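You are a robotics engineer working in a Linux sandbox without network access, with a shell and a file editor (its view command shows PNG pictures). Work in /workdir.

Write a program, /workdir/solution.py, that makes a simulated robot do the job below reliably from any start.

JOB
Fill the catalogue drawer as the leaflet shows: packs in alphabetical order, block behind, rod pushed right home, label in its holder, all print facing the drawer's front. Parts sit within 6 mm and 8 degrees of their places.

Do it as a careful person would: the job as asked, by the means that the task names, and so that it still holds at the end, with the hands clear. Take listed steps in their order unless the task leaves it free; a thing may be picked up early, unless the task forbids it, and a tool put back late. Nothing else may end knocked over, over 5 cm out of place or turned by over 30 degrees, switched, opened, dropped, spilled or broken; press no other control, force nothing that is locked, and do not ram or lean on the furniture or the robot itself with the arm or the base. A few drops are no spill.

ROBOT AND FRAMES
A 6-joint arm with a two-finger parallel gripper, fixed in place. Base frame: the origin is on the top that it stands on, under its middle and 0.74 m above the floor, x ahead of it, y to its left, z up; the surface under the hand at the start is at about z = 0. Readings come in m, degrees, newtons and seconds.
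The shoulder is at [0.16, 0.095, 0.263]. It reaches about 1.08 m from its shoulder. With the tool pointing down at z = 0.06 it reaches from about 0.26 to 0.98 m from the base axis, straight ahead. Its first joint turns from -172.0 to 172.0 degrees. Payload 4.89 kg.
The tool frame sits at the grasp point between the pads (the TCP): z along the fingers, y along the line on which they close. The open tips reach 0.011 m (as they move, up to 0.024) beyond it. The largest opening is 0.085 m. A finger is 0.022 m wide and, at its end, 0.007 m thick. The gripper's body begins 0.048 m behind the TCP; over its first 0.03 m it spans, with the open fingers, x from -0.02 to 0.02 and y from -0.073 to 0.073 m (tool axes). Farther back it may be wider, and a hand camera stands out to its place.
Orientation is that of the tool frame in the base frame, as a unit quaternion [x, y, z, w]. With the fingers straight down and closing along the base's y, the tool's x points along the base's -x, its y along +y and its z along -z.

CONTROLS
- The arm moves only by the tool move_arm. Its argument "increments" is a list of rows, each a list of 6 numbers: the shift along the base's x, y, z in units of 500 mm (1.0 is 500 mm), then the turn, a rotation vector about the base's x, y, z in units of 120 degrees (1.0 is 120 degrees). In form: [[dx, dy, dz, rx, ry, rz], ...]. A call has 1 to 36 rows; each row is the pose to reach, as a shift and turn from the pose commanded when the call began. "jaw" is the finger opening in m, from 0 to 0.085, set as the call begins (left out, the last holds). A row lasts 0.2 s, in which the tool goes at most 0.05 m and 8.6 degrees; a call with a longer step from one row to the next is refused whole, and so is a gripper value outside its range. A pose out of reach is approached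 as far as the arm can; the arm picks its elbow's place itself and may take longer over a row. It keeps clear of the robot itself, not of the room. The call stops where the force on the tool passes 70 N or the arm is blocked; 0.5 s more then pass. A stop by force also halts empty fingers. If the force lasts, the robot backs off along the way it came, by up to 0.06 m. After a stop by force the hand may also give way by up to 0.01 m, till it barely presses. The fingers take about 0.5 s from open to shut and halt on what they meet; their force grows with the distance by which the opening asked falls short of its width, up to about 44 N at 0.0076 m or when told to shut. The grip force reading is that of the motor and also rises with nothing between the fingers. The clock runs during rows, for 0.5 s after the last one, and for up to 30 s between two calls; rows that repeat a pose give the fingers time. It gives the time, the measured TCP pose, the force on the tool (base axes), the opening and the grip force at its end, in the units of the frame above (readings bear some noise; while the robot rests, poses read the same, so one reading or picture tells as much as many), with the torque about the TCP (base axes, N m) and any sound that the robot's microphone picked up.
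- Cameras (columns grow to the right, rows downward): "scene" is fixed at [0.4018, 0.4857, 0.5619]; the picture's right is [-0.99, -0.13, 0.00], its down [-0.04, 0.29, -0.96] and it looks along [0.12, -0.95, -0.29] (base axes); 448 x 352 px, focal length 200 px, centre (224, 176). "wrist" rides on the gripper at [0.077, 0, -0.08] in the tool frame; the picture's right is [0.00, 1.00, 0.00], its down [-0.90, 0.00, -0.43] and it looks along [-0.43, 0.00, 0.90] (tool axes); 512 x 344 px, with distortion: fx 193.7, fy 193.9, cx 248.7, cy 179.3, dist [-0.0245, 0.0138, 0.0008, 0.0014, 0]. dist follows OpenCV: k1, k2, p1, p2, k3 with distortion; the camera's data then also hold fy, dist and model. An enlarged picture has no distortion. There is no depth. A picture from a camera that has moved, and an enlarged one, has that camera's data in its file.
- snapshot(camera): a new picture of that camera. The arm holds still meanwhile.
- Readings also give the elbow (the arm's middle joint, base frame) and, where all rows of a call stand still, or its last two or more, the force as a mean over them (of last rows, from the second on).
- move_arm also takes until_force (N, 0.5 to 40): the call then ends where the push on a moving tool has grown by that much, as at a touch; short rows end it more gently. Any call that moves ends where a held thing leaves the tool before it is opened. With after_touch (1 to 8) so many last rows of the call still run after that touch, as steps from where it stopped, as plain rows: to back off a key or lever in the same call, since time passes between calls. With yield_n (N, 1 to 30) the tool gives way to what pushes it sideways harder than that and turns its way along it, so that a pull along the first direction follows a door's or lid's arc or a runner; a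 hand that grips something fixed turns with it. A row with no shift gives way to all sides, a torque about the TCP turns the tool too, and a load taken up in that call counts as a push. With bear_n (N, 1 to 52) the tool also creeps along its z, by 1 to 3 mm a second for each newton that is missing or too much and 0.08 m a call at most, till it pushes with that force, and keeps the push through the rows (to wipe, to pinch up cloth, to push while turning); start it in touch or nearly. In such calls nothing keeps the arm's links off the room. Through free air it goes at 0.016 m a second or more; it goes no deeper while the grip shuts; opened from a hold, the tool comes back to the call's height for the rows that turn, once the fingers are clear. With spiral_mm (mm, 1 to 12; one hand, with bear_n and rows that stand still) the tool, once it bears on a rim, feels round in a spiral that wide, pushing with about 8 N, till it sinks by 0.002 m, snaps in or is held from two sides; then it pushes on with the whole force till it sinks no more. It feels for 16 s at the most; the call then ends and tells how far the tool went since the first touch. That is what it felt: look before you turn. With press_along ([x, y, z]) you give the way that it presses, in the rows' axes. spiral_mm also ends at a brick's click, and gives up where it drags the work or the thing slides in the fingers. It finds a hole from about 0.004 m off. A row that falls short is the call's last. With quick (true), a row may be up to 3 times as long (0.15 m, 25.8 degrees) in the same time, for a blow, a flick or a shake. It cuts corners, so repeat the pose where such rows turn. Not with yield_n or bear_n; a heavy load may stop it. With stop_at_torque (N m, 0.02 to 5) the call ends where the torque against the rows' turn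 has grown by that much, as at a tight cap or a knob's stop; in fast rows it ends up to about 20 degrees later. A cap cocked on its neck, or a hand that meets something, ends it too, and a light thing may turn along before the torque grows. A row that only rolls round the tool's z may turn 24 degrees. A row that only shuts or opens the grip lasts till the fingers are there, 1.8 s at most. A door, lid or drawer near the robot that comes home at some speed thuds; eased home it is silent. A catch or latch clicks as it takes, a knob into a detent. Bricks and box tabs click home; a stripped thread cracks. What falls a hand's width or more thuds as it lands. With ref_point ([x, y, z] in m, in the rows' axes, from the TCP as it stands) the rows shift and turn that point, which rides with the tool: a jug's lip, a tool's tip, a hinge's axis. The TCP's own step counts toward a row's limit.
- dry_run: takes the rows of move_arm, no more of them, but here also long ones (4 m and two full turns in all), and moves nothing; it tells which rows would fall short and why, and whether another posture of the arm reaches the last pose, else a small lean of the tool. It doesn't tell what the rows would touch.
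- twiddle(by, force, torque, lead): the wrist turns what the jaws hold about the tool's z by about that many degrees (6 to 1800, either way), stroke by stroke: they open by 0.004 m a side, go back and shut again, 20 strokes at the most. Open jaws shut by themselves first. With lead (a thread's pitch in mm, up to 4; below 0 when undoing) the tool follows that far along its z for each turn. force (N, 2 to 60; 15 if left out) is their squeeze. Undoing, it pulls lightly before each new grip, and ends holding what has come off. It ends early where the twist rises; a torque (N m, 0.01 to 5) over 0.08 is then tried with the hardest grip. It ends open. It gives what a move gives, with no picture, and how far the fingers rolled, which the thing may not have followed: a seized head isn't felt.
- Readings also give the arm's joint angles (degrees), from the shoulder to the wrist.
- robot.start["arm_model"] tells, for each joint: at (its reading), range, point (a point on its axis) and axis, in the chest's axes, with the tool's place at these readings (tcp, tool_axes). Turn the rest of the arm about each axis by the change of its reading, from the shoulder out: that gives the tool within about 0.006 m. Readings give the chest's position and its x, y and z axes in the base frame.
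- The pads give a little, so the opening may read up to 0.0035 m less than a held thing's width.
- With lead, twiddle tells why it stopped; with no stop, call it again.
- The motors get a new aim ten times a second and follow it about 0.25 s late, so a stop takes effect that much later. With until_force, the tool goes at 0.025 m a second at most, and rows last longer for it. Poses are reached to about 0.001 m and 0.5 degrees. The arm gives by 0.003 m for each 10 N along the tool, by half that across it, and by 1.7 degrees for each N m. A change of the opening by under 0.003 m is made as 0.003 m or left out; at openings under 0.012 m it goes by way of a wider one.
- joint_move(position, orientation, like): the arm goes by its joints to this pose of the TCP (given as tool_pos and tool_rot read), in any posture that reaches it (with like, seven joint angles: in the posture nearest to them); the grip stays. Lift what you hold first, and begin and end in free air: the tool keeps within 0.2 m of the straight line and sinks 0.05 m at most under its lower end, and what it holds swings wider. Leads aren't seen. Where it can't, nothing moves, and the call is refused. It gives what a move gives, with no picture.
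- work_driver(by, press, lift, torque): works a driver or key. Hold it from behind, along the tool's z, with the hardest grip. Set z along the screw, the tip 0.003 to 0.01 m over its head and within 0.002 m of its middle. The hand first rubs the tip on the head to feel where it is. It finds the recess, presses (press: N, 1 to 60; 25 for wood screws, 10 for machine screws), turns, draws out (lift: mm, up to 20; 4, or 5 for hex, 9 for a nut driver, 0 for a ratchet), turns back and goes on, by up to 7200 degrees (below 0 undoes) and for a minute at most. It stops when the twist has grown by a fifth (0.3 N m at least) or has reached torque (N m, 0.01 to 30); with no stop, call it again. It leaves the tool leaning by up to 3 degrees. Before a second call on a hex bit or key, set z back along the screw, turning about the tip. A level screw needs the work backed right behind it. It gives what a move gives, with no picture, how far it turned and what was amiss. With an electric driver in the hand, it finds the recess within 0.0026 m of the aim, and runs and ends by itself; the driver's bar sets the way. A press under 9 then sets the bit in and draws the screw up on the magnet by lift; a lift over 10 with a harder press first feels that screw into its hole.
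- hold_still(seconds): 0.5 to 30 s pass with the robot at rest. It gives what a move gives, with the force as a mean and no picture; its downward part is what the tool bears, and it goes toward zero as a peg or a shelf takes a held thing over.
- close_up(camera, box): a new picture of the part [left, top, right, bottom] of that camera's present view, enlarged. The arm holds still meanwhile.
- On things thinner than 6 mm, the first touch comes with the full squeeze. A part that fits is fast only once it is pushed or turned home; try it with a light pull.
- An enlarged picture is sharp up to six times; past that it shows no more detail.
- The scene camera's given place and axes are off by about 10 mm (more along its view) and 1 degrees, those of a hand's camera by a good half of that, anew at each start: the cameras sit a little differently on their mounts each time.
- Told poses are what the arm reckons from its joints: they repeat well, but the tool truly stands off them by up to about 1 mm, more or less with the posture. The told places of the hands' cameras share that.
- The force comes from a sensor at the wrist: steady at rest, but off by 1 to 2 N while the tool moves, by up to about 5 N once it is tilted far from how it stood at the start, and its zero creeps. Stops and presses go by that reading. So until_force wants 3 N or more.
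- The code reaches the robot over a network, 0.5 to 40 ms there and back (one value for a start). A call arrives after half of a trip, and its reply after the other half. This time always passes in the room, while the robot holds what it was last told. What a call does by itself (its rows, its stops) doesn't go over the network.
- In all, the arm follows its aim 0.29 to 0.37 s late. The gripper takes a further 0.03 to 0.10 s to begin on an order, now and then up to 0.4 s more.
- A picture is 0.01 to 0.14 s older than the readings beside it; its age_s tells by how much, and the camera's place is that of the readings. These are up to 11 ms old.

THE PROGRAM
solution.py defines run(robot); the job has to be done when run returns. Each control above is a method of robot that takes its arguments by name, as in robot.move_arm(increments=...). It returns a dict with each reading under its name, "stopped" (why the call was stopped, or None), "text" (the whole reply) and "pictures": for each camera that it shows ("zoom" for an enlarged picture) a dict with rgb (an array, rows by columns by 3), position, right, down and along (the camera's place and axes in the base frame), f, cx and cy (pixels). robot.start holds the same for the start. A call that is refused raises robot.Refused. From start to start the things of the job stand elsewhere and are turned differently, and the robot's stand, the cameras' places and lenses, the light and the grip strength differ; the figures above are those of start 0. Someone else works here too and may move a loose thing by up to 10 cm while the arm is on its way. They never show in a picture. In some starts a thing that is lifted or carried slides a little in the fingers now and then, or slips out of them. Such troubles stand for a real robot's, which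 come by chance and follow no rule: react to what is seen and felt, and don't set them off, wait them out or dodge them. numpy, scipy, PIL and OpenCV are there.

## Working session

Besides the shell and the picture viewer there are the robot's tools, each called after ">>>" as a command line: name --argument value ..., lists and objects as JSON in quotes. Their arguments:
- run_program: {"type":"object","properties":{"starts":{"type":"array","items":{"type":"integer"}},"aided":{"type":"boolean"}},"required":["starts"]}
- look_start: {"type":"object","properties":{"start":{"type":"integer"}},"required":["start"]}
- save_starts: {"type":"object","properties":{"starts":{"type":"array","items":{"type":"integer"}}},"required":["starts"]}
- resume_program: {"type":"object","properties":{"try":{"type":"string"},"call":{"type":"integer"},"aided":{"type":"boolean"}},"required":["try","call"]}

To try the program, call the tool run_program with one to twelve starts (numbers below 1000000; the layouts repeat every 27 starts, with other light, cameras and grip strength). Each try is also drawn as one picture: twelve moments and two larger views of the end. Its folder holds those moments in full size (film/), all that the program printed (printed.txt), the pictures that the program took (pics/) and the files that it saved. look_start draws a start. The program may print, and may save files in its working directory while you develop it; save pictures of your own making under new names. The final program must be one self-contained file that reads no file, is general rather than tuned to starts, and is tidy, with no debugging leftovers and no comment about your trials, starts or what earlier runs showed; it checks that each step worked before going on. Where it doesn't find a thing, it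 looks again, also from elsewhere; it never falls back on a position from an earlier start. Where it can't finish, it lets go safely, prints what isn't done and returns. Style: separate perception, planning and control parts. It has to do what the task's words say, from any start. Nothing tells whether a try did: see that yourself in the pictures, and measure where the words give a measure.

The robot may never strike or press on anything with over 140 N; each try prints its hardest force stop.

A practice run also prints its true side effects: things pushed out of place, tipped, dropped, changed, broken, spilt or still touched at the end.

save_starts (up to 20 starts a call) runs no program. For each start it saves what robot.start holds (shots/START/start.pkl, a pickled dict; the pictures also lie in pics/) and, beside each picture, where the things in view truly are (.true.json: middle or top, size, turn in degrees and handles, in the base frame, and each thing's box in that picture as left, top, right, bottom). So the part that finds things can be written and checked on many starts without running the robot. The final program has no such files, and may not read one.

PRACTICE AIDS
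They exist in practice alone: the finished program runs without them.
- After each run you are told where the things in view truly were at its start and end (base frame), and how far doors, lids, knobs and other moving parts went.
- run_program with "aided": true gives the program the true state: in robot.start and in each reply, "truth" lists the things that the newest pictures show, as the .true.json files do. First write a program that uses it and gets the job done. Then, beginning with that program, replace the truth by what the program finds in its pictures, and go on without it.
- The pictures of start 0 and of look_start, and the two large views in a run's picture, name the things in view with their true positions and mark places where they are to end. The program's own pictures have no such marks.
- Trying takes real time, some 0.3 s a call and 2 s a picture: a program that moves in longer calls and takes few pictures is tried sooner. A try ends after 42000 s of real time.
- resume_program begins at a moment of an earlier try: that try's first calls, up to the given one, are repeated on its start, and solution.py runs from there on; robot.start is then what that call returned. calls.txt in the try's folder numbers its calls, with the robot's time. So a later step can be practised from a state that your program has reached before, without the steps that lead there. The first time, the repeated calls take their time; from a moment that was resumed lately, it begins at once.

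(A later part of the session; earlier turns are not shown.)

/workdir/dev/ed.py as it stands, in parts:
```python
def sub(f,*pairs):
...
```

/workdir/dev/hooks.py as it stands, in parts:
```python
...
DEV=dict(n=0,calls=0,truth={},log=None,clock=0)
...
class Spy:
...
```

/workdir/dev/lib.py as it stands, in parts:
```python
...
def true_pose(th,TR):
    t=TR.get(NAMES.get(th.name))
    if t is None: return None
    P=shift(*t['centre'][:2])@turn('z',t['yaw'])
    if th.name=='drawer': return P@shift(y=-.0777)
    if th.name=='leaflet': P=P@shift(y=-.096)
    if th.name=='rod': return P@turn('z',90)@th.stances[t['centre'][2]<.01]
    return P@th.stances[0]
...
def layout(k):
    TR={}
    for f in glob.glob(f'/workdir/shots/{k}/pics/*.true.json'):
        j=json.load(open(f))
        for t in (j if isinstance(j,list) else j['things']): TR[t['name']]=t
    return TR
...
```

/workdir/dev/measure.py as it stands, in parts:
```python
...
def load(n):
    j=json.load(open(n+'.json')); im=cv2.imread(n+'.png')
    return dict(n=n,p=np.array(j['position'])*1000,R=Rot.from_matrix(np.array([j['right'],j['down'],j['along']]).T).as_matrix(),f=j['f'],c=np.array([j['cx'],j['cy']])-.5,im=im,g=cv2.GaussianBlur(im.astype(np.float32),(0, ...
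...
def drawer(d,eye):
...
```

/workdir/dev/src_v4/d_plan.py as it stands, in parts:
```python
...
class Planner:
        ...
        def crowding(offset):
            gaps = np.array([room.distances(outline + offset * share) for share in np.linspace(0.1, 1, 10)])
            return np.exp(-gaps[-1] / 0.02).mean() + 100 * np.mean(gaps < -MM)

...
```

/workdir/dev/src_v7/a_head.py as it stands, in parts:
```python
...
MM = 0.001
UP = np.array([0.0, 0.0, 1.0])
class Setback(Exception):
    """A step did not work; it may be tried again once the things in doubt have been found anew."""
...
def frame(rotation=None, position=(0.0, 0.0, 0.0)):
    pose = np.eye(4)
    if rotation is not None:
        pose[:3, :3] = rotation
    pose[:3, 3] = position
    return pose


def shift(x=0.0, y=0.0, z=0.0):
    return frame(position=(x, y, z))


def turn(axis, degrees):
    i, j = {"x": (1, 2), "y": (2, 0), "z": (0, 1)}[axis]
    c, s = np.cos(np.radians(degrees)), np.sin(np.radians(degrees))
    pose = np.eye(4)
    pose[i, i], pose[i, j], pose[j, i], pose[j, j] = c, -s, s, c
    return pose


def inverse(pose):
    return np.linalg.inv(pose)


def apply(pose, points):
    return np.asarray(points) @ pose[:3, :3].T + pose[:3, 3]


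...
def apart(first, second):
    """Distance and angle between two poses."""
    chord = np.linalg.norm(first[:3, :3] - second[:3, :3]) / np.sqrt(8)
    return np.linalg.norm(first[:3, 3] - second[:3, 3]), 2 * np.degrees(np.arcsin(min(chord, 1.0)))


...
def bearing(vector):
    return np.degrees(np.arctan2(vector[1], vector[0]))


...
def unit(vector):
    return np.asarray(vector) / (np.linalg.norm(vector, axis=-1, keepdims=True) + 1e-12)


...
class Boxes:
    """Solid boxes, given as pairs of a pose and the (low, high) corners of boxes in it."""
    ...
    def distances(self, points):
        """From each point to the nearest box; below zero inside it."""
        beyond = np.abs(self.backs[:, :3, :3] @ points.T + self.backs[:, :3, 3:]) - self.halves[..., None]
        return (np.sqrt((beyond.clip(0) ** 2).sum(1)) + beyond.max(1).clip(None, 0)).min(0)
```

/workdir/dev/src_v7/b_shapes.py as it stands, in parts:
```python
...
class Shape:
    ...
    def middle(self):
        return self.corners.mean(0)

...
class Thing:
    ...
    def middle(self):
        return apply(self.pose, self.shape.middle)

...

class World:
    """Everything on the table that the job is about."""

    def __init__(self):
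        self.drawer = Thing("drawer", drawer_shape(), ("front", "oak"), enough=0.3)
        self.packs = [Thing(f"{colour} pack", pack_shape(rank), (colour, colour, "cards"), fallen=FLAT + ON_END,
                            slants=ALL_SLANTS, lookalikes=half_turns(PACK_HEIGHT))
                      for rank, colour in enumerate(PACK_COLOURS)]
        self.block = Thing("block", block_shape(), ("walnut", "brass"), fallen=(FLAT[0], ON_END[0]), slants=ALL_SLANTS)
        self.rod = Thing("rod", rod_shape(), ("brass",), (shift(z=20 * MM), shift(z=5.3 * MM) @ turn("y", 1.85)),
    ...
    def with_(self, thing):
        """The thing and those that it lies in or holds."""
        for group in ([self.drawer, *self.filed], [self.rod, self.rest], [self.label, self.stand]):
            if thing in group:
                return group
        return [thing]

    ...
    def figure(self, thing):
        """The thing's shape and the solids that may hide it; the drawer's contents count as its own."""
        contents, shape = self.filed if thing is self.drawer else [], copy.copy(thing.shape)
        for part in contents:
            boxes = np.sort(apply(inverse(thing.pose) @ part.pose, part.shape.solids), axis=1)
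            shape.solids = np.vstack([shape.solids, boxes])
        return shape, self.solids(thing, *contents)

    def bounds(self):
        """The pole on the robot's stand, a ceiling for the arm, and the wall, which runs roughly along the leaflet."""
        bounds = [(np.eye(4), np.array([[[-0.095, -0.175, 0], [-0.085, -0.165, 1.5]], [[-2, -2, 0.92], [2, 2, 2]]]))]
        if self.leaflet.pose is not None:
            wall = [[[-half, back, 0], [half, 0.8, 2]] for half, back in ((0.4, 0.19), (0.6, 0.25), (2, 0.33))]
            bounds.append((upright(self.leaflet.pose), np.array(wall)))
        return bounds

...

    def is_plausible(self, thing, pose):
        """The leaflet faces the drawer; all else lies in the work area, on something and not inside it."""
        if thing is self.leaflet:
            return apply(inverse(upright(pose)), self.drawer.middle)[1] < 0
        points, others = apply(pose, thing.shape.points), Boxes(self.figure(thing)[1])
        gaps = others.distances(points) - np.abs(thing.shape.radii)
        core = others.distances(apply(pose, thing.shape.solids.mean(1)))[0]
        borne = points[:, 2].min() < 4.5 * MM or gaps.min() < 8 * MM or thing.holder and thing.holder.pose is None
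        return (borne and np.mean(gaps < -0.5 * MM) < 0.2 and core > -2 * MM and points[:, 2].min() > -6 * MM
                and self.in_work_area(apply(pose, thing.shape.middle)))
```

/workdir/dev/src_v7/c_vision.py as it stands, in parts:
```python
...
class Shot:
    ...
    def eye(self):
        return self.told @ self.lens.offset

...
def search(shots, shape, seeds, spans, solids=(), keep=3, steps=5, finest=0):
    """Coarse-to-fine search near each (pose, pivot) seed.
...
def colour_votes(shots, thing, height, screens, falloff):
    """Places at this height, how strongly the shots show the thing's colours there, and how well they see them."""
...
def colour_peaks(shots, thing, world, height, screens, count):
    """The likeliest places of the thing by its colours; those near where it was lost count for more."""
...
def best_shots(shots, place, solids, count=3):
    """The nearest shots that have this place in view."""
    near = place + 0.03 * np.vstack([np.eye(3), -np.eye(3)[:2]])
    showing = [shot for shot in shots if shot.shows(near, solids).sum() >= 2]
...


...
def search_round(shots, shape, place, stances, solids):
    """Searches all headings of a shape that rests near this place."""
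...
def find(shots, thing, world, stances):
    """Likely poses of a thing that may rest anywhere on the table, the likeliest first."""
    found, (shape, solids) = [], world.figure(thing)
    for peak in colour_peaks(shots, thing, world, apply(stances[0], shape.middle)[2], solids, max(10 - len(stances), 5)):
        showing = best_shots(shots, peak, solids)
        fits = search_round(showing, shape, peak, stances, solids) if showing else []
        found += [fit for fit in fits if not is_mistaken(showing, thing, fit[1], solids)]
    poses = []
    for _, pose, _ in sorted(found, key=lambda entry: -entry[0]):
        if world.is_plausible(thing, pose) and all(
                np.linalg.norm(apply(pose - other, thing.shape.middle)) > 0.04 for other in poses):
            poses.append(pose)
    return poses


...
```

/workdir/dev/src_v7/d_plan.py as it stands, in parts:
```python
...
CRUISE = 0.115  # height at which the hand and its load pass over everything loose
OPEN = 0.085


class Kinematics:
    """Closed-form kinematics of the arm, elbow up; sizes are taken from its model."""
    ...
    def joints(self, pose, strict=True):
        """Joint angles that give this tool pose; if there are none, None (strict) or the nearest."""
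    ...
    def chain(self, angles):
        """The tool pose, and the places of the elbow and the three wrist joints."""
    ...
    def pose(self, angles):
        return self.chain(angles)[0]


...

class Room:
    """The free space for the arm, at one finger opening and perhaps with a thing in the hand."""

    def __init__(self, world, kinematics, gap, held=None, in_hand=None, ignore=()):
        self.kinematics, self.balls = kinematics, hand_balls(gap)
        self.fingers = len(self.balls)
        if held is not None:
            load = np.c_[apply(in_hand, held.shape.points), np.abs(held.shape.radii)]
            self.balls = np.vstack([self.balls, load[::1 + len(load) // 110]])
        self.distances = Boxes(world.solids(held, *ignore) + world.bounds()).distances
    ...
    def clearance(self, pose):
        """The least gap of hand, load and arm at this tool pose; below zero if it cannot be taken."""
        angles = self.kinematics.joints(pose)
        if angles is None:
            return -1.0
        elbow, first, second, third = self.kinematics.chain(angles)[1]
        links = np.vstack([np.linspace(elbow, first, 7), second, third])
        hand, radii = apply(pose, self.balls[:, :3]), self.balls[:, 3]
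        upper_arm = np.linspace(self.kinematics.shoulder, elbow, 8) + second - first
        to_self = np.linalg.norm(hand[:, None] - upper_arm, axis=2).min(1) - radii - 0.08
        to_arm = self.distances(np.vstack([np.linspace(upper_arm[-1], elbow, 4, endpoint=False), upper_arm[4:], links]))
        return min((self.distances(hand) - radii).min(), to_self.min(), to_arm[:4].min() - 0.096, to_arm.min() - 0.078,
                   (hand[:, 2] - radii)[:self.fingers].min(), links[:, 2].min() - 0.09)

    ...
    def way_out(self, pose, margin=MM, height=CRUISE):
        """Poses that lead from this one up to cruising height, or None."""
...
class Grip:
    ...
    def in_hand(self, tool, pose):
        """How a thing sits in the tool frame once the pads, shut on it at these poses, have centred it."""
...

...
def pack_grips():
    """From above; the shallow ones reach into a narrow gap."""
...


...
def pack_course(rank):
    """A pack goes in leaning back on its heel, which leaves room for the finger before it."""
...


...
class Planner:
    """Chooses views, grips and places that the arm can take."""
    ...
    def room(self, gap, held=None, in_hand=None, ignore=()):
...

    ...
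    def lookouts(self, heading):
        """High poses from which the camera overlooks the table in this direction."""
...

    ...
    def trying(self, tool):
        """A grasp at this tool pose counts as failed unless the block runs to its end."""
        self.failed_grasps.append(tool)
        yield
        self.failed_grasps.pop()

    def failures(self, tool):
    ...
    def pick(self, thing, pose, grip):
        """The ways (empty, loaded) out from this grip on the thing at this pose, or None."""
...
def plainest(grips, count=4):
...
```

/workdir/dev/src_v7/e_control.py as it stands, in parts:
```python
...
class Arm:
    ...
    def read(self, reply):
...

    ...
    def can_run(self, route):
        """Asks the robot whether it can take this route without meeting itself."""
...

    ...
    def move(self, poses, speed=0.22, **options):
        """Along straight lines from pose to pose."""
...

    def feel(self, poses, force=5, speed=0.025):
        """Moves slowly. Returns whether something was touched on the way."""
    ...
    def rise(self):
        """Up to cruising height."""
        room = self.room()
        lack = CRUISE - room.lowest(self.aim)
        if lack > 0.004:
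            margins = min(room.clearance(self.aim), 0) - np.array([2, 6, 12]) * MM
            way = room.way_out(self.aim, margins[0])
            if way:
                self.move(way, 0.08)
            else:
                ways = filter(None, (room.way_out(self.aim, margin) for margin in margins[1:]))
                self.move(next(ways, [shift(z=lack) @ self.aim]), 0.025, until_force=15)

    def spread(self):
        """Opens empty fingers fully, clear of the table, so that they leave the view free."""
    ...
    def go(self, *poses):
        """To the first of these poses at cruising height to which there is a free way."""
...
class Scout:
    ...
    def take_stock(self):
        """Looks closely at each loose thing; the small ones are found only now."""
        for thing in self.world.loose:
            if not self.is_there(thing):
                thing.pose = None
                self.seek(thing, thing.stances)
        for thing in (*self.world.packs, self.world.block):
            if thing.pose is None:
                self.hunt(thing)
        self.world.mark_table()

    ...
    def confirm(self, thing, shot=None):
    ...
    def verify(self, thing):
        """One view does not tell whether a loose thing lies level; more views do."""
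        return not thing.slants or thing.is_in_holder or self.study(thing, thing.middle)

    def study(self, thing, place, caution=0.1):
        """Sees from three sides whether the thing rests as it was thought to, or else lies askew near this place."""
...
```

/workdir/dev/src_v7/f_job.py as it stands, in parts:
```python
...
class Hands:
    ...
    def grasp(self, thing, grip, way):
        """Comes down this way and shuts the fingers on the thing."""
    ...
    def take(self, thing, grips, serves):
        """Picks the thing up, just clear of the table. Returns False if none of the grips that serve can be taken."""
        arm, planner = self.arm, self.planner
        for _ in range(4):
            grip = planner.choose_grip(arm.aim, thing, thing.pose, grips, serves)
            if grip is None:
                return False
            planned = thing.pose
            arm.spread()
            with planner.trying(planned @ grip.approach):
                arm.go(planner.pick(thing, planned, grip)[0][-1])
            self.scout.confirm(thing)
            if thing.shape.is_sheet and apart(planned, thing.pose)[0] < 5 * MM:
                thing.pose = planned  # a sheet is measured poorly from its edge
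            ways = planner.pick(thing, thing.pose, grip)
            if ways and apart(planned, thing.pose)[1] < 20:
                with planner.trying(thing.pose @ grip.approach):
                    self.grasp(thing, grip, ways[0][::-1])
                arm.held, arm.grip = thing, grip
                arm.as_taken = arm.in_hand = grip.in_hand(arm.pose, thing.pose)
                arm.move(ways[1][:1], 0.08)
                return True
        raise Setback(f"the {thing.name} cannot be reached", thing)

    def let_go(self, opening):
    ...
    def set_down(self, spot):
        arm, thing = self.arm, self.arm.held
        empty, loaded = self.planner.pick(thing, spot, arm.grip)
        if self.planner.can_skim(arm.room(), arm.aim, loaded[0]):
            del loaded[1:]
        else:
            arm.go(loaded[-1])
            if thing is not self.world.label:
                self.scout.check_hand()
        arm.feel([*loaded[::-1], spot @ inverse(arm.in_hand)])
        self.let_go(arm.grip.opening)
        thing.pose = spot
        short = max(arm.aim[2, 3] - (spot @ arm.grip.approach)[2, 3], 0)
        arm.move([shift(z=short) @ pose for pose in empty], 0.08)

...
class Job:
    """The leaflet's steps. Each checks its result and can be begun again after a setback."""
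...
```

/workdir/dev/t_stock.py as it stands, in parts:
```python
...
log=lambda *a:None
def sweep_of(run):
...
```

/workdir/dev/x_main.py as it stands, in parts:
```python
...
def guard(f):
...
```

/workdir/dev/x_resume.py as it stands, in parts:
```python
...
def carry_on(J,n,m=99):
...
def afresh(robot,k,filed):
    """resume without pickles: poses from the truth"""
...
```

View /tmp/a.png

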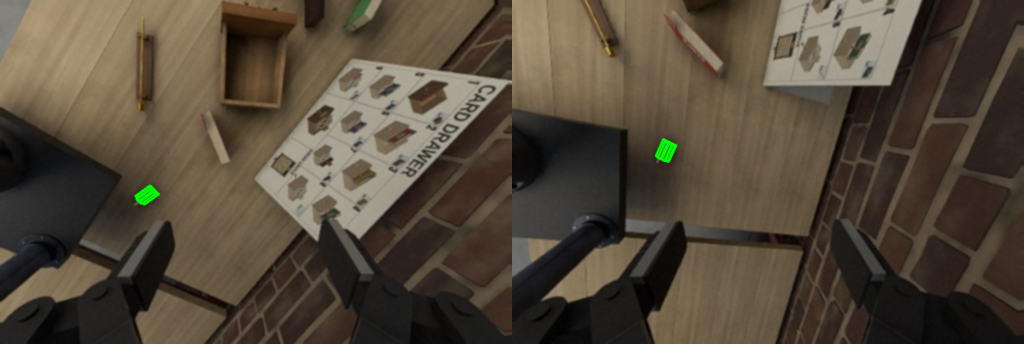

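```bash
cd /workdir && nproc && cat > dev/t_stock2.py <<'E'
__name__='x';exec(open('/workdir/dev/t_stock.py').read())
runs={}
for r in sorted(glob.glob('/workdir/runs/0[4-9]*')):
    if len(glob.glob(r+'/s0*.pkl'))>=22 and 'STEP survey' in open(r+'/log.txt').read(200): runs[r.split('start')[1]]=r
out=[]
for r in list(runs.values())[int(sys.argv[1])::int(sys.argv[2])]:
    x=sweep_of(r)
    if not x: continue
    S,W,TR=x
    for th in (W.rest,W.stand):
        P=true_pose(th,TR)
        if P is None: continue
        shape,solids=W.figure(th);h=shape.middle[2]
        places,votes,voters=colour_votes(S,th,h,solids,3);sc=votes/(voters+.3)
        at=lambda p:np.unravel_index(np.linalg.norm(places-p,axis=2).argmin(),sc.shape)
        C=[]
        for p in colour_peaks(S,th,W,h,solids,9):
            sh=best_shots(S,p,solids)
            for s,Q,_ in (search_round(sh,shape,p,th.stances,solids) if sh else []):
                if not W.is_plausible(th,Q): continue
                gaps=Boxes(solids).distances(apply(Q,shape.points))
                C.append((s,sc[at(Q[:3,3])],np.mean(gaps<.012),gaps.min(),np.linalg.norm((Q-P)[:2,3])<.02,*Q[:2,3]))
        out.append((r,th.name,np.array(C)))
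        th.pose=P
        if th is W.rest: W.rod.pose=true_pose(W.rod,TR)
pickle.dump(out,open(f'/tmp/stock{sys.argv[1]}.pkl','wb'))
E
for i in 0 1 2; do OMP_NUM_THREADS=1 OPENBLAS_NUM_THREADS=1 python dev/t_stock2.py $i 3 & done; wait
cat > /tmp/ev.py <<'E'
import pickle,numpy as np,collections
O=sum((pickle.load(open(f'/tmp/stock{i}.pkl','rb')) for i in range(3)),[])
V={'now':lambda C:C[:,0],'col':lambda C:C[:,0]*C[:,1],'colsq':lambda C:C[:,0]*C[:,1]**.5,'crowd':lambda C:C[:,0]*(1-.5*C[:,2]),'both':lambda C:C[:,0]*C[:,1]**.5*(1-.5*C[:,2])}
for n in('rod rest','label stand'):
  for k,f in V.items():
    R=[]
    for r,name,C in O:
        if name!=n: continue
        L=[]
        for c in C[np.argsort(-f(C))]:
            if all(np.linalg.norm(c[5:]-l[5:])>.04 for l in L): L.append(c)
        R.append(next((i for i,l in enumerate(L) if l[4]),99))
    print(n,k,sorted(collections.Counter(R).items()))
E
python /tmp/ev.py
```

```text
2
rod rest now [(0, 93)]
rod rest col [(0, 93)]
rod rest colsq [(0, 93)]
rod rest crowd [(0, 93)]
rod rest both [(0, 93)]
label stand now [(0, 81), (1, 9), (2, 3)]
label stand col [(0, 87), (1, 6)]
label stand colsq [(0, 88), (1, 4), (2, 1)]
label stand crowd [(0, 89), (1, 4)]
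label stand both [(0, 91), (1, 2)]
```

```bash
cd /workdir && python - <<'E'
import pickle,collections,re
O=pickle.load(open('runs/091_start326/dry.pkl','rb'))
print(collections.Counter(re.sub(r'[-\d.,]+','',t.split('(')[1].split(';')[0]) if '(' in t else t for Q,t in O))
for Q,t in O[:3]: print(t[:300])
E
```

```text
Counter({"row : the arm would meet the robot's body": 394, 'every row is in reach': 26})
would fall short: row 25, 26, 27, 28, 29, 30, 31, 32, 33, 34, 35, 36 (row 25: the arm would meet the robot's body; short by 0.006 m and 1.0 degrees; no clear posture reaches the last pose from here; it does with the tool turned by [-11.0, -27.0, -8.0] degrees about the base axes)
would fall short: row 26, 27, 28, 29, 30, 31, 32, 33, 34, 35, 36 (row 26: the arm would meet the robot's body; short by 0.019 m and 2.0 degrees; no clear posture reaches the last pose from here)
would fall short: row 27, 28, 29, 30, 31, 32, 33, 34, 35, 36 (row 27: the arm would meet the robot's body; short by 0.017 m and 2.0 degrees; no clear posture reaches the last pose from here)
```

```bash
cd /workdir && cat > dev/t_pole.py <<'E'
exec(open('/workdir/dev/lib.py').read())
K=Kinematics(pickle.load(open('/workdir/shots/2/start.pkl','rb')));W=World();room=Room(W,K,OPEN)
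O=pickle.load(open('runs/091_start326/dry.pkl','rb'));B=[]
for Q,t in O:
    m=re.search(r'\(row (\d+):.*?short by ([\d.]+) m',t)
    if not m or int(m[1])<8: continue
    q=Q[int(m[1])-1].copy();r=np.linalg.norm((K.pose(q)[:3,3]-K.shoulder)[:2]);q[0]+=min(np.degrees(float(m[2])/r),3.5);B.append(q)
B=np.array(B);pole=np.array([-.09,-.17])
def parts(q):
    P,(e,f,s,t)=K.chain(q);side=unit(s-f);d=lambda p:np.linalg.norm(np.atleast_2d(p)[:,:2]-pole,axis=1)
    h=apply(P,room.balls[:,:3])
    return [d(np.linspace(e,e+s-f,9)).min(),d(e)[0],d(np.linspace(e,f,15)).min(),d(f)[0],d(s)[0],d(t)[0],(d(h)-room.balls[:,3]).min()]
if __name__=='__main__':
    C=np.array([room.clearance(K.pose(q)) for q in B])*1000
    print(len(B),np.percentile(C,[0,5,25,50,75,95,100]))
    D=np.array([parts(q) for q in B])*1000
    print(np.percentile(D,[0,5,25,50,75,95,100],axis=0))
    for i in np.argsort(-C)[:200:14]: print(round(C[i]),B[i].round(),D[i].round())
E
python dev/t_pole.py
```

```text
394 [-19.41 -18.09  -7.36   3.24   6.94  14.5   27.71]
[[ 75.24  75.24  65.14  86.51 156.93 111.35  22.75]
 [ 78.05  78.05  65.96  88.08 211.01 201.74  70.56]
 [105.85 105.85  77.2  107.33 230.63 261.54 165.57]
 [175.67 175.67  87.06 137.62 240.76 296.26 221.72]
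 [279.52 279.52  92.5  210.39 291.35 360.4  275.1 ]
 [436.37 436.54 112.75 342.69 398.66 468.48 350.97]
 [540.51 540.51 200.67 490.62 510.88 562.4  386.98]]
28 [-98. -23. 145. 107. 142.  26.] [374. 374. 126. 126. 259. 268.  34.]
15 [-107.  -14.  134.   81.   74.   81.] [323. 323.  95. 100. 231. 253. 204.]
14 [-106.   18.  149.  177.   90.   24.] [123. 123.  98. 100. 233. 260. 201.]
13 [-106.   13.  147.  181.   79.  131.] [144. 144.  98. 101. 233. 261. 232.]
13 [-106.   -7.  131.  129.   96.   98.] [276. 276.  96. 118. 240. 285. 227.]
12 [-107.  -12.  117.   98.   91. -118.] [307. 307.  94. 127. 244. 293. 198.]
9 [-114.  -34.  128.   88.   89. -121.] [460. 460.  93.  93. 211. 204. 126.]
7 [-119.   45.   47.   32.   96.  -70.] [ 90.  90.  90. 471. 502. 551. 322.]
6 [-112.  -30.  136.  112.   95.   94.] [431. 431.  90.  90. 216. 216. 147.]
5 [-109.   21.  120.  119.   78.   55.] [103. 103.  88. 209. 292. 359. 259.]
5 [-108.   23.  124.   98.  112.  -86.] [ 98.  98.  89. 195. 283. 327. 123.]
4 [-108.   21.  103.  122.   90.  163.] [106. 106.  89. 283. 349. 430. 367.]
4 [-109.   24.  117.  103.  136.   -4.] [ 94.  94.  88. 229. 307. 365. 166.]
4 [-109.   28.  142.  116.   58. -121.] [ 88.  88.  88. 107. 230. 253. 212.]
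3 [-109.    6.  136.  138.  114.   67.] [184. 184.  88. 118. 235. 285. 142.]
```

```bash
cd /workdir && cat > /tmp/fit.py <<'E'
__name__='x';exec(open('/workdir/dev/t_pole.py').read())
from scipy.optimize import least_squares
G=[]
for q in B:
    P,(e,f,s,t)=K.chain(q);side=unit(s-f)
    G.append((e,f,s,t,side,apply(P,room.balls[:,:3])))
def res(x,full=False):
    p=x[:2];R=[]
    d=lambda a:np.linalg.norm(np.atleast_2d(a)[:,:2]-p,axis=1)
    for e,f,s,t,side,h in G:
        R.append([d(np.linspace(e,e+s-f,9)).min()-x[2],d(np.linspace(e,f,25)).min()-x[3],d(np.linspace(f,s,5)).min()-x[4],(d(h)-room.balls[:,3]).min()-x[5],d(t)[0]-x[6]])
    R=np.array(R)*1000
    return R if full else R.min(1)
best=min((least_squares(res,[a,b,.09,.085,.09,.03,.09],loss='soft_l1',f_scale=2,x_scale=.01) for a,b in((-.09,-.17),(-.08,-.15),(-.1,-.19))),key=lambda r:r.cost)
print(best.x*1000,np.percentile(best.fun,[0,2,25,50,75,98,100]));R=res(best.x,1);print(np.bincount(R.argmin(1)))
for i in np.r_[np.argsort(-best.fun)[:6],np.argsort(best.fun)[:90:12]]: print(B[i].round(),R[i].round(),(G[i][0]*1000).round(),(G[i][1]*1000).round())
print(np.percentile(B[:,0],[0,10,25,50,75,90,95,99,100]))
E
python /tmp/fit.py
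```

```text
[-1154.34   387.      65.33  1273.85   189.32   133.94    90.  ] [-88.41 -38.68  -7.34   0.3    4.84  23.75  92.72]
[  0 394]
[-78.  24. 132. 108. 118.  -9.] [1301.   93. 1278. 1259. 1524.] [  95. -168.  652.] [ 127. -327.  296.]
[ -87.   20.  158.  187.   96. -118.] [1269.   60. 1149. 1293. 1413.] [  69. -147.  662.] [  69. -156.  270.]
[-74.   9. 152. 155. 105.  51.] [1248.   40. 1202. 1294. 1468.] [ 79. -66. 683.] [ 113. -188.  312.]
[-69.   7. 154. 147. 105.  31.] [1242.   33. 1204. 1279. 1467.] [ 78. -48. 685.] [ 124. -167.  314.]
[ -91.   12.  153.  143.   88. -118.] [1237.   28. 1150. 1273. 1410.] [ 58. -88. 679.] [  56. -188.  300.]
[-107.   33.  148.  212.  129.  -76.] [1235.   25. 1109. 1146. 1358.] [  -6. -224.  618.] [  -3. -214.  226.]
[-129.   50.   45.   38.   86.   10.] [1129.  -88. 1022. 1130. 1264.] [-147. -253.  535.] [-393. -555.  499.]
[-124.  -26.  152.  125.   92.  135.] [1273.  -30. 1054. 1151. 1272.] [163. 153. 646.] [ -14. -110.  416.]
[-116.  -16.  153.  138.   84.   17.] [1231.  -11. 1073. 1209. 1308.] [111. 107. 671.] [  -5. -135.  386.]
[-115.    2.  116.  114.   80.   11.] [1207.   -9. 1092. 1248. 1342.] [ 52. -17. 688.] [ -91. -329.  498.]
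[-115.    5.  123.  144.   53.   39.] [1205.   -9. 1090. 1281. 1338.] [ 45. -33. 687.] [ -83. -313.  444.]
[-115.    4.  104.  110.   56. -100.] [1206.   -8. 1101. 1292. 1353.] [ 48. -27. 687.] [-107. -367.  568.]
[-114.    9.  127.  130.   97.  -17.] [1203.   -8. 1090. 1191. 1339.] [ 31. -63. 683.] [ -80. -309.  398.]
[-114.   -4.  111.   92.  108. -104.] [1213.   -8. 1091. 1154. 1340.] [ 73.  29. 687.] [ -82. -313.  573.]
[-137.61 -114.65 -114.2  -110.09 -108.46 -106.04 -105.73  -86.45  -69.07]
```

```bash
cd /workdir && cat > /tmp/fit.py <<'E'
__name__='x';exec(open('/workdir/dev/t_pole.py').read())
R=[]
for q in B:
    P,(e,f,s,t)=K.chain(q);L=np.linspace(e,f,21);d=np.linalg.norm(L[:,:2]-pole,axis=1)
    R.append(np.r_[d.argmin(),d.min()*1000,d[::2]*1000])
R=np.array(R)
for i in range(21):
    m=R[:,0]==i
    if m.any(): print(i,m.sum(),np.percentile(R[m,1],[0,25,50,75,100]).round())
print(np.percentile(R[:,2:],1,axis=0))
E
python /tmp/fit.py; cat dev/t_plan.py
```

```text
0 45 [ 75.  77.  79.  83. 185.]
1 8 [80. 80. 81. 83. 83.]
2 13 [84. 85. 86. 87. 88.]
3 13 [87. 88. 88. 88. 89.]
4 18 [87. 88. 88. 89. 89.]
5 11 [81. 82. 85. 87. 88.]
6 8 [78. 80. 83. 85. 86.]
7 12 [67. 67. 70. 78. 87.]
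8 15 [ 66.  67.  67.  76. 201.]
9 10 [66. 66. 67. 68. 83.]
10 20 [66. 66. 66. 67. 87.]
11 18 [65. 66. 66. 74. 92.]
12 18 [65. 65. 66. 79. 95.]
13 20 [65. 67. 77. 87. 97.]
14 26 [ 75.  81.  83.  89. 165.]
15 13 [ 88.  92.  94.  95. 157.]
16 13 [95. 96. 97. 97. 98.]
17 18 [ 97.  98.  98.  99. 146.]
18 10 [ 94.  95.  96.  97. 113.]
19 7 [91. 91. 93. 94. 97.]
20 78 [ 87.  88.  91.  98. 160.]
[75.73 82.92 84.89 71.57 66.8  65.95 65.35 69.09 85.84 93.79 87.04]
exec(open('/workdir/dev/lib.py').read())
import sys
for k in range(int(sys.argv[1]),27,int(sys.argv[2])):
    st=pickle.load(open(f'/workdir/shots/{k}/start.pkl','rb'));TR=layout(k);W=World();P=Planner(W,Kinematics(st));t0=time.time()
    for t in [W.drawer,W.leaflet,*W.loose]: t.pose=true_pose(t,TR)
    if W.stand.pose is None and W.label.pose is not None: W.stand.pose=upright(W.label.pose)
    W.mark_table();out=[];A=P.lookouts(0)[0]
    def errand(t,g,c):
        if t.pose is None: return '?'
        if not P.can_deliver(t,g,c): return 'NODELIV'
        x=P.choose_grip(A,t,t.pose,g,lambda q:P.delivers(t,q,c))
        if x: return f'{x.cost:.0f}'
        d=P.detour(t,[q for q in plainest(g,12) if P.delivers(t,q,c)])
        return f'shift({d[0][0].cost:.1f},{apart(d[1],t.pose)[0]:.2f},{np.degrees(np.arccos(-d[0][0].hold[2,2])):.0f},r{d[0][0].roll})' if d else 'NONE'
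    for r,t in enumerate([*W.packs,W.block]):
        out.append(errand(t,*((pack_grips(),pack_course(r)) if r<5 else (block_grips(),block_course()))));t.pose=W.drawer.pose@slot(r);W.filed.append(t)
    if not P.can_thread():
        s=P.handy_spot(P.can_thread);out.append(f'slide{tw(inverse(W.drawer.pose@shift(y=.078))@s@shift(y=.078))[[0,1,5]].round()}');W.put(W.drawer,s)
    out.append('rod:'+errand(W.rod,rod_grips(),rod_course()));W.rod.pose=W.drawer.pose@rod_at(ROD_HOME);W.filed.append(W.rod)
    out.append('label:'+errand(W.label,label_grips(),label_course()))
    print(k,*out,f'{time.time()-t0:.0f}s',flush=True)
```

```bash
cd /workdir && export OMP_NUM_THREADS=1 OPENBLAS_NUM_THREADS=1; (for i in 0 1; do python dev/t_plan.py $i 2 & done; wait) | sort -n | sed 's/ [0-9]*s$//' > /tmp/plan_old.txt
python - <<'E'
exec(open('/workdir/dev/ed.py').read())
sub('src/b_shapes.py',("[[[-0.095, -0.175, 0], [-0.085, -0.165, 1.5]],","[[[-0.108, -0.188, 0], [-0.072, -0.152, 1.5]],"))
sub('src/d_plan.py',("""        return min((self.distances(hand) - radii).min(), to_self.min(), to_arm[:4].min() - 0.096, to_arm.min() - 0.078,
""","""        return min((self.distances(hand) - radii).min(), to_self.min(), to_arm.min() - 0.078,
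"""))
E
(for i in 0 1; do python dev/t_plan.py $i 2 & done; wait) | sort -n | sed 's/ [0-9]*s$//' > /tmp/plan_new.txt; diff /tmp/plan_old.txt /tmp/plan_new.txt
```

```text
15c15
< 14 0 0 1 1 1 0 slide[-0. -0. 60.] rod:2 label:?
---
> 14 0 0 1 1 NODELIV 0 slide[-0. -0. 60.] rod:2 label:?
```

```bash
cd /workdir && export OMP_NUM_THREADS=1 OPENBLAS_NUM_THREADS=1; tail -n +39 dev/lib.py; grep -c '?' /tmp/plan_new.txt; grep 'shift\|?' /tmp/plan_new.txt; cat > /tmp/t.py <<'E'
exec(open('/workdir/dev/lib.py').read())
k=14
st=pickle.load(open(f'/workdir/shots/{k}/start.pkl','rb'));TR=layout(k);W=World();K=Kinematics(st);P=Planner(W,K)
for t in [W.drawer,W.leaflet,*W.loose]: t.pose=true_pose(t,TR)
print(W.drawer.middle,bearing(W.drawer.pose[:3,0]))
t=W.packs[4]
for g in plainest(pack_grips(),12):
    room=P.room(g.width,t,inverse(g.hold),W.with_(W.drawer));ps=[W.drawer.pose@s@g.hold for s in pack_course(4)]
    print(g.cost,g.roll,[round(room.clearance(p)*1000) for p in ps],K.joints(ps[0],False).round(),K.joints(ps[-1],False).round())
E
python /tmp/t.py
```

```text
def layout(k):
    TR={}
    for f in glob.glob(f'/workdir/shots/{k}/pics/*.true.json'):
        j=json.load(open(f))
        for t in (j if isinstance(j,list) else j['things']): TR[t['name']]=t
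    return TR
def shot_of(f,late=None):
    d=pickle.load(open(f,'rb'));lens=Lens(pickle.load(open(sorted(glob.glob(os.path.dirname(f)+'/s*.pkl'))[0],'rb'))['pic'],d['tool'])
    e=pickle.load(open(late or sorted(glob.glob(os.path.dirname(f)+'/s*.pkl'))[-1],'rb'));lens.offset=e['offset'];lens.table_tone=e['tone']
    W=World()
    for t in W.things: t.pose=d['poses'].get(t.name)
    s=Shot(d['pic'],lens,d['tool'],d['gap']);s.d=d
    return s,W
def state(run,n,filed=0):
    s,W=shot_of(f'/workdir/runs/{run}/s{n:03d}.pkl');k=int(run.split('start')[1])%27
    W.filed=[*W.packs,W.block,W.rod,W.label][:filed];W.table=ConvexHull([np.array(t['centre'][:2]) for t in layout(k).values()]+[np.zeros(2)]).equations
    return s,W,Planner(W,Kinematics(pickle.load(open(f'/workdir/shots/{k}/start.pkl','rb'))))
2
1 0 0 0 0 1 0 rod:shift(3.3,0.09,35,r0) label:?
5 2 0 0 0 0 0 rod:shift(3.3,0.12,35,r0) label:0
8 0 0 0 0 0 0 rod:shift(2.3,0.06,20,r0) label:0
12 0 0 0 0 0 0 slide[  0.  -0. -45.] rod:shift(12.4,0.09,45,r0) label:0
14 0 0 1 1 NODELIV 0 slide[-0. -0. 60.] rod:2 label:?
15 0 1 0 0 1 0 rod:shift(3.3,0.11,35,r0) label:0
17 0 0 0 0 0 0 rod:shift(0.0,0.11,0,r0) label:0
18 0 0 0 0 1 0 slide[-0. -0. 30.] rod:shift(2.3,0.09,20,r0) label:0
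[0.34 0.23 0.05] 101.0
0.0 0 [6, -1000, -1000, -1000] [ 21. -34. 153. 131.  92. -80.] [ 21.   1. 162. 176.  92. -81.]
0.0 0 [6, -1000, -1000, -1000] [ 21. -34. 153. 131.  92. 100.] [ 21.   1. 162. 176.  92.  99.]
0.6666666666666666 0 [-25, -6, 1, 1] [ 32. -26. 149. 131. 104. -69.] [ 31.   4. 157. 169. 103. -70.]
0.6666666666666666 0 [16, -1000, -1000, -1000] [  8. -43. 156. 124.  79. -93.] [  8.  -2. 167. 176.  79. -93.]
0.6666666666666666 0 [16, -1000, -1000, -1000] [  8. -43. 156. 124.  79.  87.] [  8.  -2. 167. 176.  79.  87.]
0.6666666666666666 0 [-25, -6, 1, 1] [ 32. -26. 149. 131. 104. 111.] [ 31.   4. 157. 169. 103. 110.]
1.0 0 [6, -1000, -1000, -1000] [ 21. -34. 153. 131.  92. -80.] [ 21.   1. 162. 176.  92. -81.]
1.0 0 [6, -1000, -1000, -1000] [ 21. -34. 153. 131.  92. 100.] [ 21.   1. 162. 176.  92.  99.]
1.3333333333333333 0 [-6, 24, 32, 31] [ 41. -18. 145. 127. 113. -58.] [ 39.   7. 152. 160. 113. -60.]
1.3333333333333333 0 [15, -1000, -1000, -1000] [  -8.  -52.  157.  109.   67. -110.] [  -6.   -7.  170.  169.   67. -108.]
1.3333333333333333 0 [15, -1000, -1000, -1000] [ -8. -52. 157. 109.  67.  70.] [ -6.  -7. 170. 169.  67.  72.]
1.3333333333333333 0 [-6, 24, 32, 31] [ 41. -18. 145. 127. 113. 122.] [ 39.   7. 152. 160. 113. 120.]
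```

```bash
cd /workdir && export OMP_NUM_THREADS=1 OPENBLAS_NUM_THREADS=1; cp dev/src_v7/*.py src/ && python - <<'E'
exec(open('/workdir/dev/ed.py').read())
sub('src/b_shapes.py',
("""        bounds = [(np.eye(4), np.array([[[-0.095, -0.175, 0], [-0.085, -0.165, 1.5]], [[-2, -2, 0.92], [2, 2, 2]]]))]
""","""        bounds = [(shift(*POLE), np.array([[[-0.005, -0.005, 0], [0.005, 0.005, 1.5]], [[-2, -2, 0.92], [2, 2, 2]]]))]
"""),
("""class World:
""","""POLE = (-0.09, -0.17)  # its place on the robot's stand


class World:
"""),
("""    def is_plausible(self, thing, pose):
""","""    def crowding(self, thing, pose):
        \"\"\"The share of the thing's outline that lies so near other things that their edges may pass for its own.\"\"\"
        return np.mean(Boxes(self.solids(*self.with_(thing))).distances(apply(pose, thing.shape.points)) < 0.012)

    def is_plausible(self, thing, pose):
"""))
sub('src/d_plan.py',
("""OPEN = 0.085
""","""OPEN = 0.085
POLE_GAPS = np.array([84, 90, 78, 72, 84, 101, 95]) * MM  # kept from the pole's axis, from the elbow down the forearm
"""),
("""        return min((self.distances(hand) - radii).min(), to_self.min(), to_arm[:4].min() - 0.096, to_arm.min() - 0.078,
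                   (hand[:, 2] - radii)[:self.fingers].min(), links[:, 2].min() - 0.09)
""","""        to_pole = np.linalg.norm(links[:7, :2] - POLE, axis=1) - POLE_GAPS
        return min((self.distances(hand) - radii).min(), to_self.min(), to_arm[:4].min() - 0.096, to_arm.min() - 0.078,
                   to_pole.min(), (hand[:, 2] - radii)[:self.fingers].min(), links[:, 2].min() - 0.09)
"""))
sub('src/c_vision.py',
("""    for _, pose, _ in sorted(found, key=lambda entry: -entry[0]):
        if world.is_plausible""","""    for _, pose, _ in sorted(found, key=lambda entry: entry[0] * (world.crowding(thing, entry[1]) - 2)):
        if world.is_plausible"""))
E
sed -i 's/\[:200:14\]/[:8]/' dev/t_pole.py; python dev/t_pole.py | sed -n '1p;9,20p'
(for i in 0 1; do python dev/t_plan.py $i 2 & done; wait) | sort -n | sed 's/ [0-9]*s$//' > /tmp/plan_new.txt; diff /tmp/plan_old.txt /tmp/plan_new.txt; cat dev/x_chaos.py; cat dev/fuzz.py | head -60
```

```text
394 [-19.41 -18.09  -7.81  -4.34  -2.14   3.11  27.71]
28 [-98. -23. 145. 107. 142.  26.] [374. 374. 126. 126. 259. 268.  34.]
27 [-134.  -43.  129.   87.  104.   91.] [517. 518. 127. 127. 177. 126.  33.]
26 [-132.  -48.  135.   93.   98.  -15.] [541. 541. 149. 149. 198. 139.  33.]
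25 [-112.  -41.  143.  116.  123.   18.] [498. 498. 133. 133. 237. 211.  32.]
24 [-135.  -41.  150.  105.   96.  140.] [507. 507. 136. 136. 180. 125.  30.]
23 [-115.  -35.  151.  163.  130.  -64.] [462. 462. 125. 125. 226. 203.  28.]
20 [-131.  -34.  151.  136.  101.   13.] [466. 466. 115. 115. 178. 138.  29.]
19 [-138.  -42.  133.   92.   92. -121.] [512. 512. 122. 122. 162. 111.  24.]
# practice only: lets go of carried things on purpose
import random
CHAOS=dict(p=0.8,left={},seen=set(),only=None,span=45)
_send=Arm.send
def _csend(s,rows,**k):
    t=s.held
    if t and 'until_force' not in k and 'jaw' not in k and (not CHAOS['only'] or t.name in CHAOS['only']):
        if t.name not in CHAOS['seen']:
            CHAOS['seen'].add(t.name)
            if random.random()<CHAOS['p']: CHAOS['left'][t.name]=random.randint(7,CHAOS['span'])
        n=CHAOS['left'].get(t.name)
        if n is not None:
            if n<=len(rows):
                del CHAOS['left'][t.name];_send(s,rows[:max(n,1)]);log('CHAOS',t.name,t.middle*1000)
                _send(s,[s.aim]*3,jaw=min(s.gap+.012,.085));_send(s,[s.aim]*3,jaw=0);return 'chaos'
            CHAOS['left'][t.name]=n-len(rows)
    return _send(s,rows,**k)
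Arm.send=_csend
exec(open('/workdir/dev/lib.py').read())
import sys
def log(*a): pass
L=pickle.load(open('/workdir/dev/layouts.pkl','rb'))
def make(seed):
    g=np.random.default_rng(seed);k=g.integers(27);F,D=L[k];W=World()
    same=[d for f,d in L if apart(inverse(f),inverse(F))[0]<.15 and apart(f,F)[1]<10]
    for t in [W.leaflet,W.drawer,*W.packs,W.block,W.rod,W.label]:
        for tries in range(500):
            d=same[g.integers(len(same))];p=upright(d[t.name])@t.stances[0];m=frame(position=apply(p,t.shape.middle)*(1,1,0))
            far=.07 if g.random()<.1 and t is not W.leaflet else .02
            p=F@about(m,shift(*g.uniform(-far,far,2))@turn('z',g.uniform(-20,20)*(t is not W.leaflet)))@p
            if t is W.rod and g.random()<.12: p=upright(p)@t.stances[1];h=None
            else: h=t.holder and upright(p)
            pts=apply(p,t.shape.points)
            if h is not None: pts=np.vstack([pts,apply(h,t.holder.shape.points)])
            if t is W.leaflet: break
            c=apply(p,t.shape.middle);under=Boxes([(np.eye(4),np.array([[[-.153,-.218,-1],[.153,.132,1]]]))]).distances
            if Boxes(W.solids()).distances(pts).min()>.012 and under(c[None])[0]>.02 and under(pts).min()>-.04 and np.hypot(*c[:2])<1.05 and W.is_plausible(t,p): break
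        t.pose=p
        if t.holder: t.holder.pose=h
    W.mark_table()
    return W,Planner(W,Kinematics(pickle.load(open(f'/workdir/shots/{k}/start.pkl','rb'))))
def errand(P,t,g,c):
    if not P.can_deliver(t,g,c):
        P.world.put(P.world.drawer,P.handy_spot(lambda:P.can_deliver(t,g,c)));return 'slid+'+errand(P,t,g,c)
    x=P.choose_grip(P.lookouts(0)[0],t,t.pose,[q for q in g if q.suits(t.pose)],lambda q:P.delivers(t,q,c))
    if x: return f'{x.cost:.0f}'
    d=P.detour(t,[q for q in plainest(g,12) if P.delivers(t,q,c)])
    return f'shift{np.degrees(np.arccos(-d[0][0].hold[2,2])):.0f}' if d else 'NONE'+'drag'*bool(P.drag(t))+str((t.middle[:2]*100).round())
if __name__=='__main__':
  for seed in range(*map(int,sys.argv[1:])) if len(sys.argv)>2 else eval(sys.argv[1]):
    W,P=make(seed);out=[];t0=time.time()
    try:
        for r,t in enumerate([*W.packs,W.block]):
            out.append(errand(P,t,*((pack_grips(),pack_course(r)) if r<5 else (block_grips(),block_course()))));t.pose=W.drawer.pose@slot(r);W.filed.append(t)
        home=W.drawer.pose
        if not P.can_thread():
            s=P.handy_spot(P.can_thread);out.append(f'slide{tw(inverse(W.drawer.pose@shift(y=.078))@s@shift(y=.078))[[0,1,5]].round().astype(int).tolist()}');W.put(W.drawer,s)
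        out.append('rod:'+errand(P,W.rod,rod_grips(),rod_course()));W.rod.pose=W.drawer.pose@rod_at(ROD_HOME);W.filed.append(W.rod)
        out.append('label:'+errand(P,W.label,label_grips(),label_course()));W.label.pose=W.drawer.pose@LABEL_PLACE;W.filed.append(W.label)
        if home is not W.drawer.pose and not P.slide(home): out.append('NOBACK')
    except Setback as e: out.append('NO '+str(e))
    print(seed,*out,f'{time.time()-t0:.0f}s',flush=True)
```

```bash
cd /workdir && export OMP_NUM_THREADS=1 OPENBLAS_NUM_THREADS=1; python - <<'E'
exec(open('/workdir/dev/ed.py').read())
sub('src/d_plan.py',
("""POLE_GAPS = np.array([84, 90, 78, 72, 84, 101, 95]) * MM  # kept from the pole's axis, from the elbow down the forearm
""","""POLE_RADIUS, LINK_RADII = 0.033, np.array([51, 57, 45, 39, 51, 68, 62, 62, 62]) * MM  # from the elbow to the wrist
"""),
("""        to_pole = np.linalg.norm(links[:7, :2] - POLE, axis=1) - POLE_GAPS
""","""        to_pole = np.linalg.norm(np.vstack([links, hand])[:, :2] - POLE, axis=1) - np.r_[LINK_RADII, radii] - POLE_RADIUS
"""),
("""        \"\"\"A grasp at this tool pose counts as failed unless the block runs to its end.\"\"\"
        self.failed_grasps.append(tool)
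        yield
        self.failed_grasps.pop()
""","""        \"\"\"A grasp at this tool pose counts as failed if the block ends in a setback.\"\"\"
        try:
            yield
        except Setback:
            self.failed_grasps.append(tool)
            raise
"""),
("""class Room:
""","""def escapes(pose, rise):
    \"\"\"Ways up from a pose that has no free way out; the straightest first.\"\"\"
    asides = [turn("z", heading)[:3, 0] * length for length in (0.03, 0.08) for heading in range(0, 360, 45)]
    return [[frame(position=offset) @ pose for offset in (aside / 2 + min(rise, 0.02) * UP, aside + rise * UP)]
            for aside in (0 * UP, *asides)]


class Room:
"""))
sub('src/e_control.py',
("""            way = room.way_out(self.aim, margins[0])
            if way:
                self.move(way, 0.08)
            else:
                ways = filter(None, (room.way_out(self.aim, margin) for margin in margins[1:]))
                self.move(next(ways, [shift(z=lack) @ self.aim]), 0.025, until_force=15)
""","""            free, *tight = [room.way_out(self.aim, margin) for margin in margins] + escapes(self.aim, lack)
            if free and self.can_run(free):
                self.move(free, 0.08)
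            else:
                ways = filter(self.can_run, filter(None, tight))
                self.move(next(ways, [shift(z=lack) @ self.aim]), 0.025, until_force=15)
"""),
("""        for thing in (*self.world.packs, self.world.block):
            if thing.pose is None:
""","""        for thing in self.world.loose:
            if thing.pose is None:
"""),
("""        \"\"\"One view does not tell whether a loose thing lies level; more views do.\"\"\"
        return not thing.slants or thing.is_in_holder or self.study(thing, thing.middle)
""","""        \"\"\"One view does not tell whether a loose thing lies level, nor its edges from a neighbour's; more views do.\"\"\"
        doubtful = thing.slants or thing in self.world.loose and self.world.crowding(thing, thing.pose) > 0.3
        return not doubtful or thing.is_in_holder or self.study(thing, thing.middle)
"""))
sub('src/f_job.py',
("""            planned = thing.pose
            arm.spread()
            with planner.trying(planned @ grip.approach):
                arm.go(planner.pick(thing, planned, grip)[0][-1])
            self.scout.confirm(thing)
            if thing.shape.is_sheet and apart(planned, thing.pose)[0] < 5 * MM:
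                thing.pose = planned  # a sheet is measured poorly from its edge
            ways = planner.pick(thing, thing.pose, grip)
            if ways and apart(planned, thing.pose)[1] < 20:
                with planner.trying(thing.pose @ grip.approach):
                    self.grasp(thing, grip, ways[0][::-1])
                arm.held, arm.grip = thing, grip
                arm.as_taken = arm.in_hand = grip.in_hand(arm.pose, thing.pose)
                arm.move(ways[1][:1], 0.08)
                return True
""","""            planned = thing.pose
            arm.spread()
            with planner.trying(planned @ grip.approach):
                arm.go(planner.pick(thing, planned, grip)[0][-1])
                self.scout.confirm(thing)
            if thing.shape.is_sheet and apart(planned, thing.pose)[0] < 5 * MM:
                thing.pose = planned  # a sheet is measured poorly from its edge
            tool, ways = thing.pose @ grip.approach, planner.pick(thing, thing.pose, grip)
            if ways and apart(planned, thing.pose)[1] < 20 and arm.can_run([*ways[0][::-1], tool, *ways[1]]):
                with planner.trying(tool):
                    self.grasp(thing, grip, ways[0][::-1])
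                arm.held, arm.grip = thing, grip
                arm.as_taken = arm.in_hand = grip.in_hand(arm.pose, thing.pose)
                arm.move(ways[1][:1], 0.08)
                return True
            planner.failed_grasps.append(planned @ grip.approach)
"""),
("""        arm.feel([*loaded[::-1], spot @ inverse(arm.in_hand)])
        self.let_go""","""        way = [*loaded[::-1], spot @ inverse(arm.in_hand)]
        if not arm.can_run(way):
            self.planner.failed_grasps.append(spot @ arm.grip.approach)
            raise Setback(f"the {thing.name} cannot be set down there")
        arm.feel(way)
        self.let_go"""))
E
python dev/t_pole.py | sed -n '1p;9,14p'
(for i in 0 1; do python dev/t_plan.py $i 2 & done; wait) | sort -n | sed 's/ [0-9]*s$//' > /tmp/plan_new.txt; diff /tmp/plan_old.txt /tmp/plan_new.txt
cat > /tmp/x.py <<'E'
def run(robot):
    R=Spy(robot)
    R.start={**pickle.load(open(f'/workdir/shots/0/start.pkl','rb')),**robot.start,'pictures':robot.snapshot(camera='wrist')['pictures']}
    J=Job(R)
    guard(J.arm.rise); log('risen',J.arm.pose[:3,3])
    guard(lambda:J.arm.go(*J.planner.lookouts(-50)))
    robot.start=DEV['reply']
    J=afresh(robot,324,0); carry_on(J,3,4)
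E
dev/rb.sh
```

```text
394 [-19.41 -18.09  -7.86  -4.4   -2.36  -0.16   8.49]
8 [-78.  24. 132. 108. 118.  -9.] [185. 185. 185. 268. 372. 412. 192.]
7 [-129.   50.   45.   38.   86.   10.] [101. 101. 101. 491. 511. 562. 338.]
6 [-119.   45.   47.   32.   96.  -70.] [ 90.  90.  90. 471. 502. 551. 322.]
6 [-127.   49.   73.   79.   97.   49.] [ 96.  96.  96. 427. 453. 522. 313.]
5 [-125.   48.   83.   74.   83.  -12.] [ 93.  93.  93. 386. 416. 467. 261.]
5 [-130.  -38.  123.   84.   87. -137.] [490. 490. 100. 100. 173. 141.  88.]
```

>>> resume_program --try "089_start324" --call 272 --aided true

```text
start 324: the program ran to its end; ended at 600 s after 116 calls; force stops 0; side effects: none; picture: runs/092_start324/film.png
truly, at the start (base frame, m): oak catalogue drawer middle [0.544, -0.336, 0.048], turned -92.0 degrees; red card pack middle [0.288, -0.414, 0.046], turned -53.0 degrees; yellow card pack middle [0.765, -0.104, 0.046], turned 139.0 degrees; green card pack middle [0.744, -0.415, 0.046], turned -21.0 degrees; blue card pack middle [0.766, -0.223, 0.046], turned 147.0 degrees; purple card pack middle [0.955, -0.332, 0.046], turned -156.0 degrees; follower block middle [0.779, -0.309, 0.048], turned 177.0 degrees; brass card rod middle [0.254, -0.103, 0.02], turned -85.0 degrees; drawer label middle [0.151, -0.313, 0.022], turned -149.0 degrees; catalogue leaflet middle [0.567, -0.581, 0.133], turned 176.0 degrees; slotted label stand middle [0.151, -0.313, 0.007], turned -149.0 degrees
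truly, at the end (base frame, m): oak catalogue drawer middle [0.543, -0.336, 0.048], turned -92.0 degrees; red card pack middle [0.496, -0.334, 0.052], turned -92.0 degrees; yellow card pack middle [0.765, -0.104, 0.046], turned 139.0 degrees; green card pack middle [0.744, -0.415, 0.046], turned -21.0 degrees; blue card pack middle [0.766, -0.223, 0.046], turned 147.0 degrees; purple card pack middle [0.955, -0.332, 0.046], turned -156.0 degrees; follower block middle [0.779, -0.309, 0.048], turned 177.0 degrees; brass card rod middle [0.254, -0.103, 0.02], turned -85.0 degrees; drawer label middle [0.151, -0.313, 0.022], turned -149.0 degrees; catalogue leaflet middle [0.567, -0.581, 0.133], turned 176.0 degrees; slotted label stand middle [0.151, -0.313, 0.007], turned -149.0 degrees; rod rest middle [0.254, -0.103, 0.012], turned -175.0 degrees
The drawer is filled.
```

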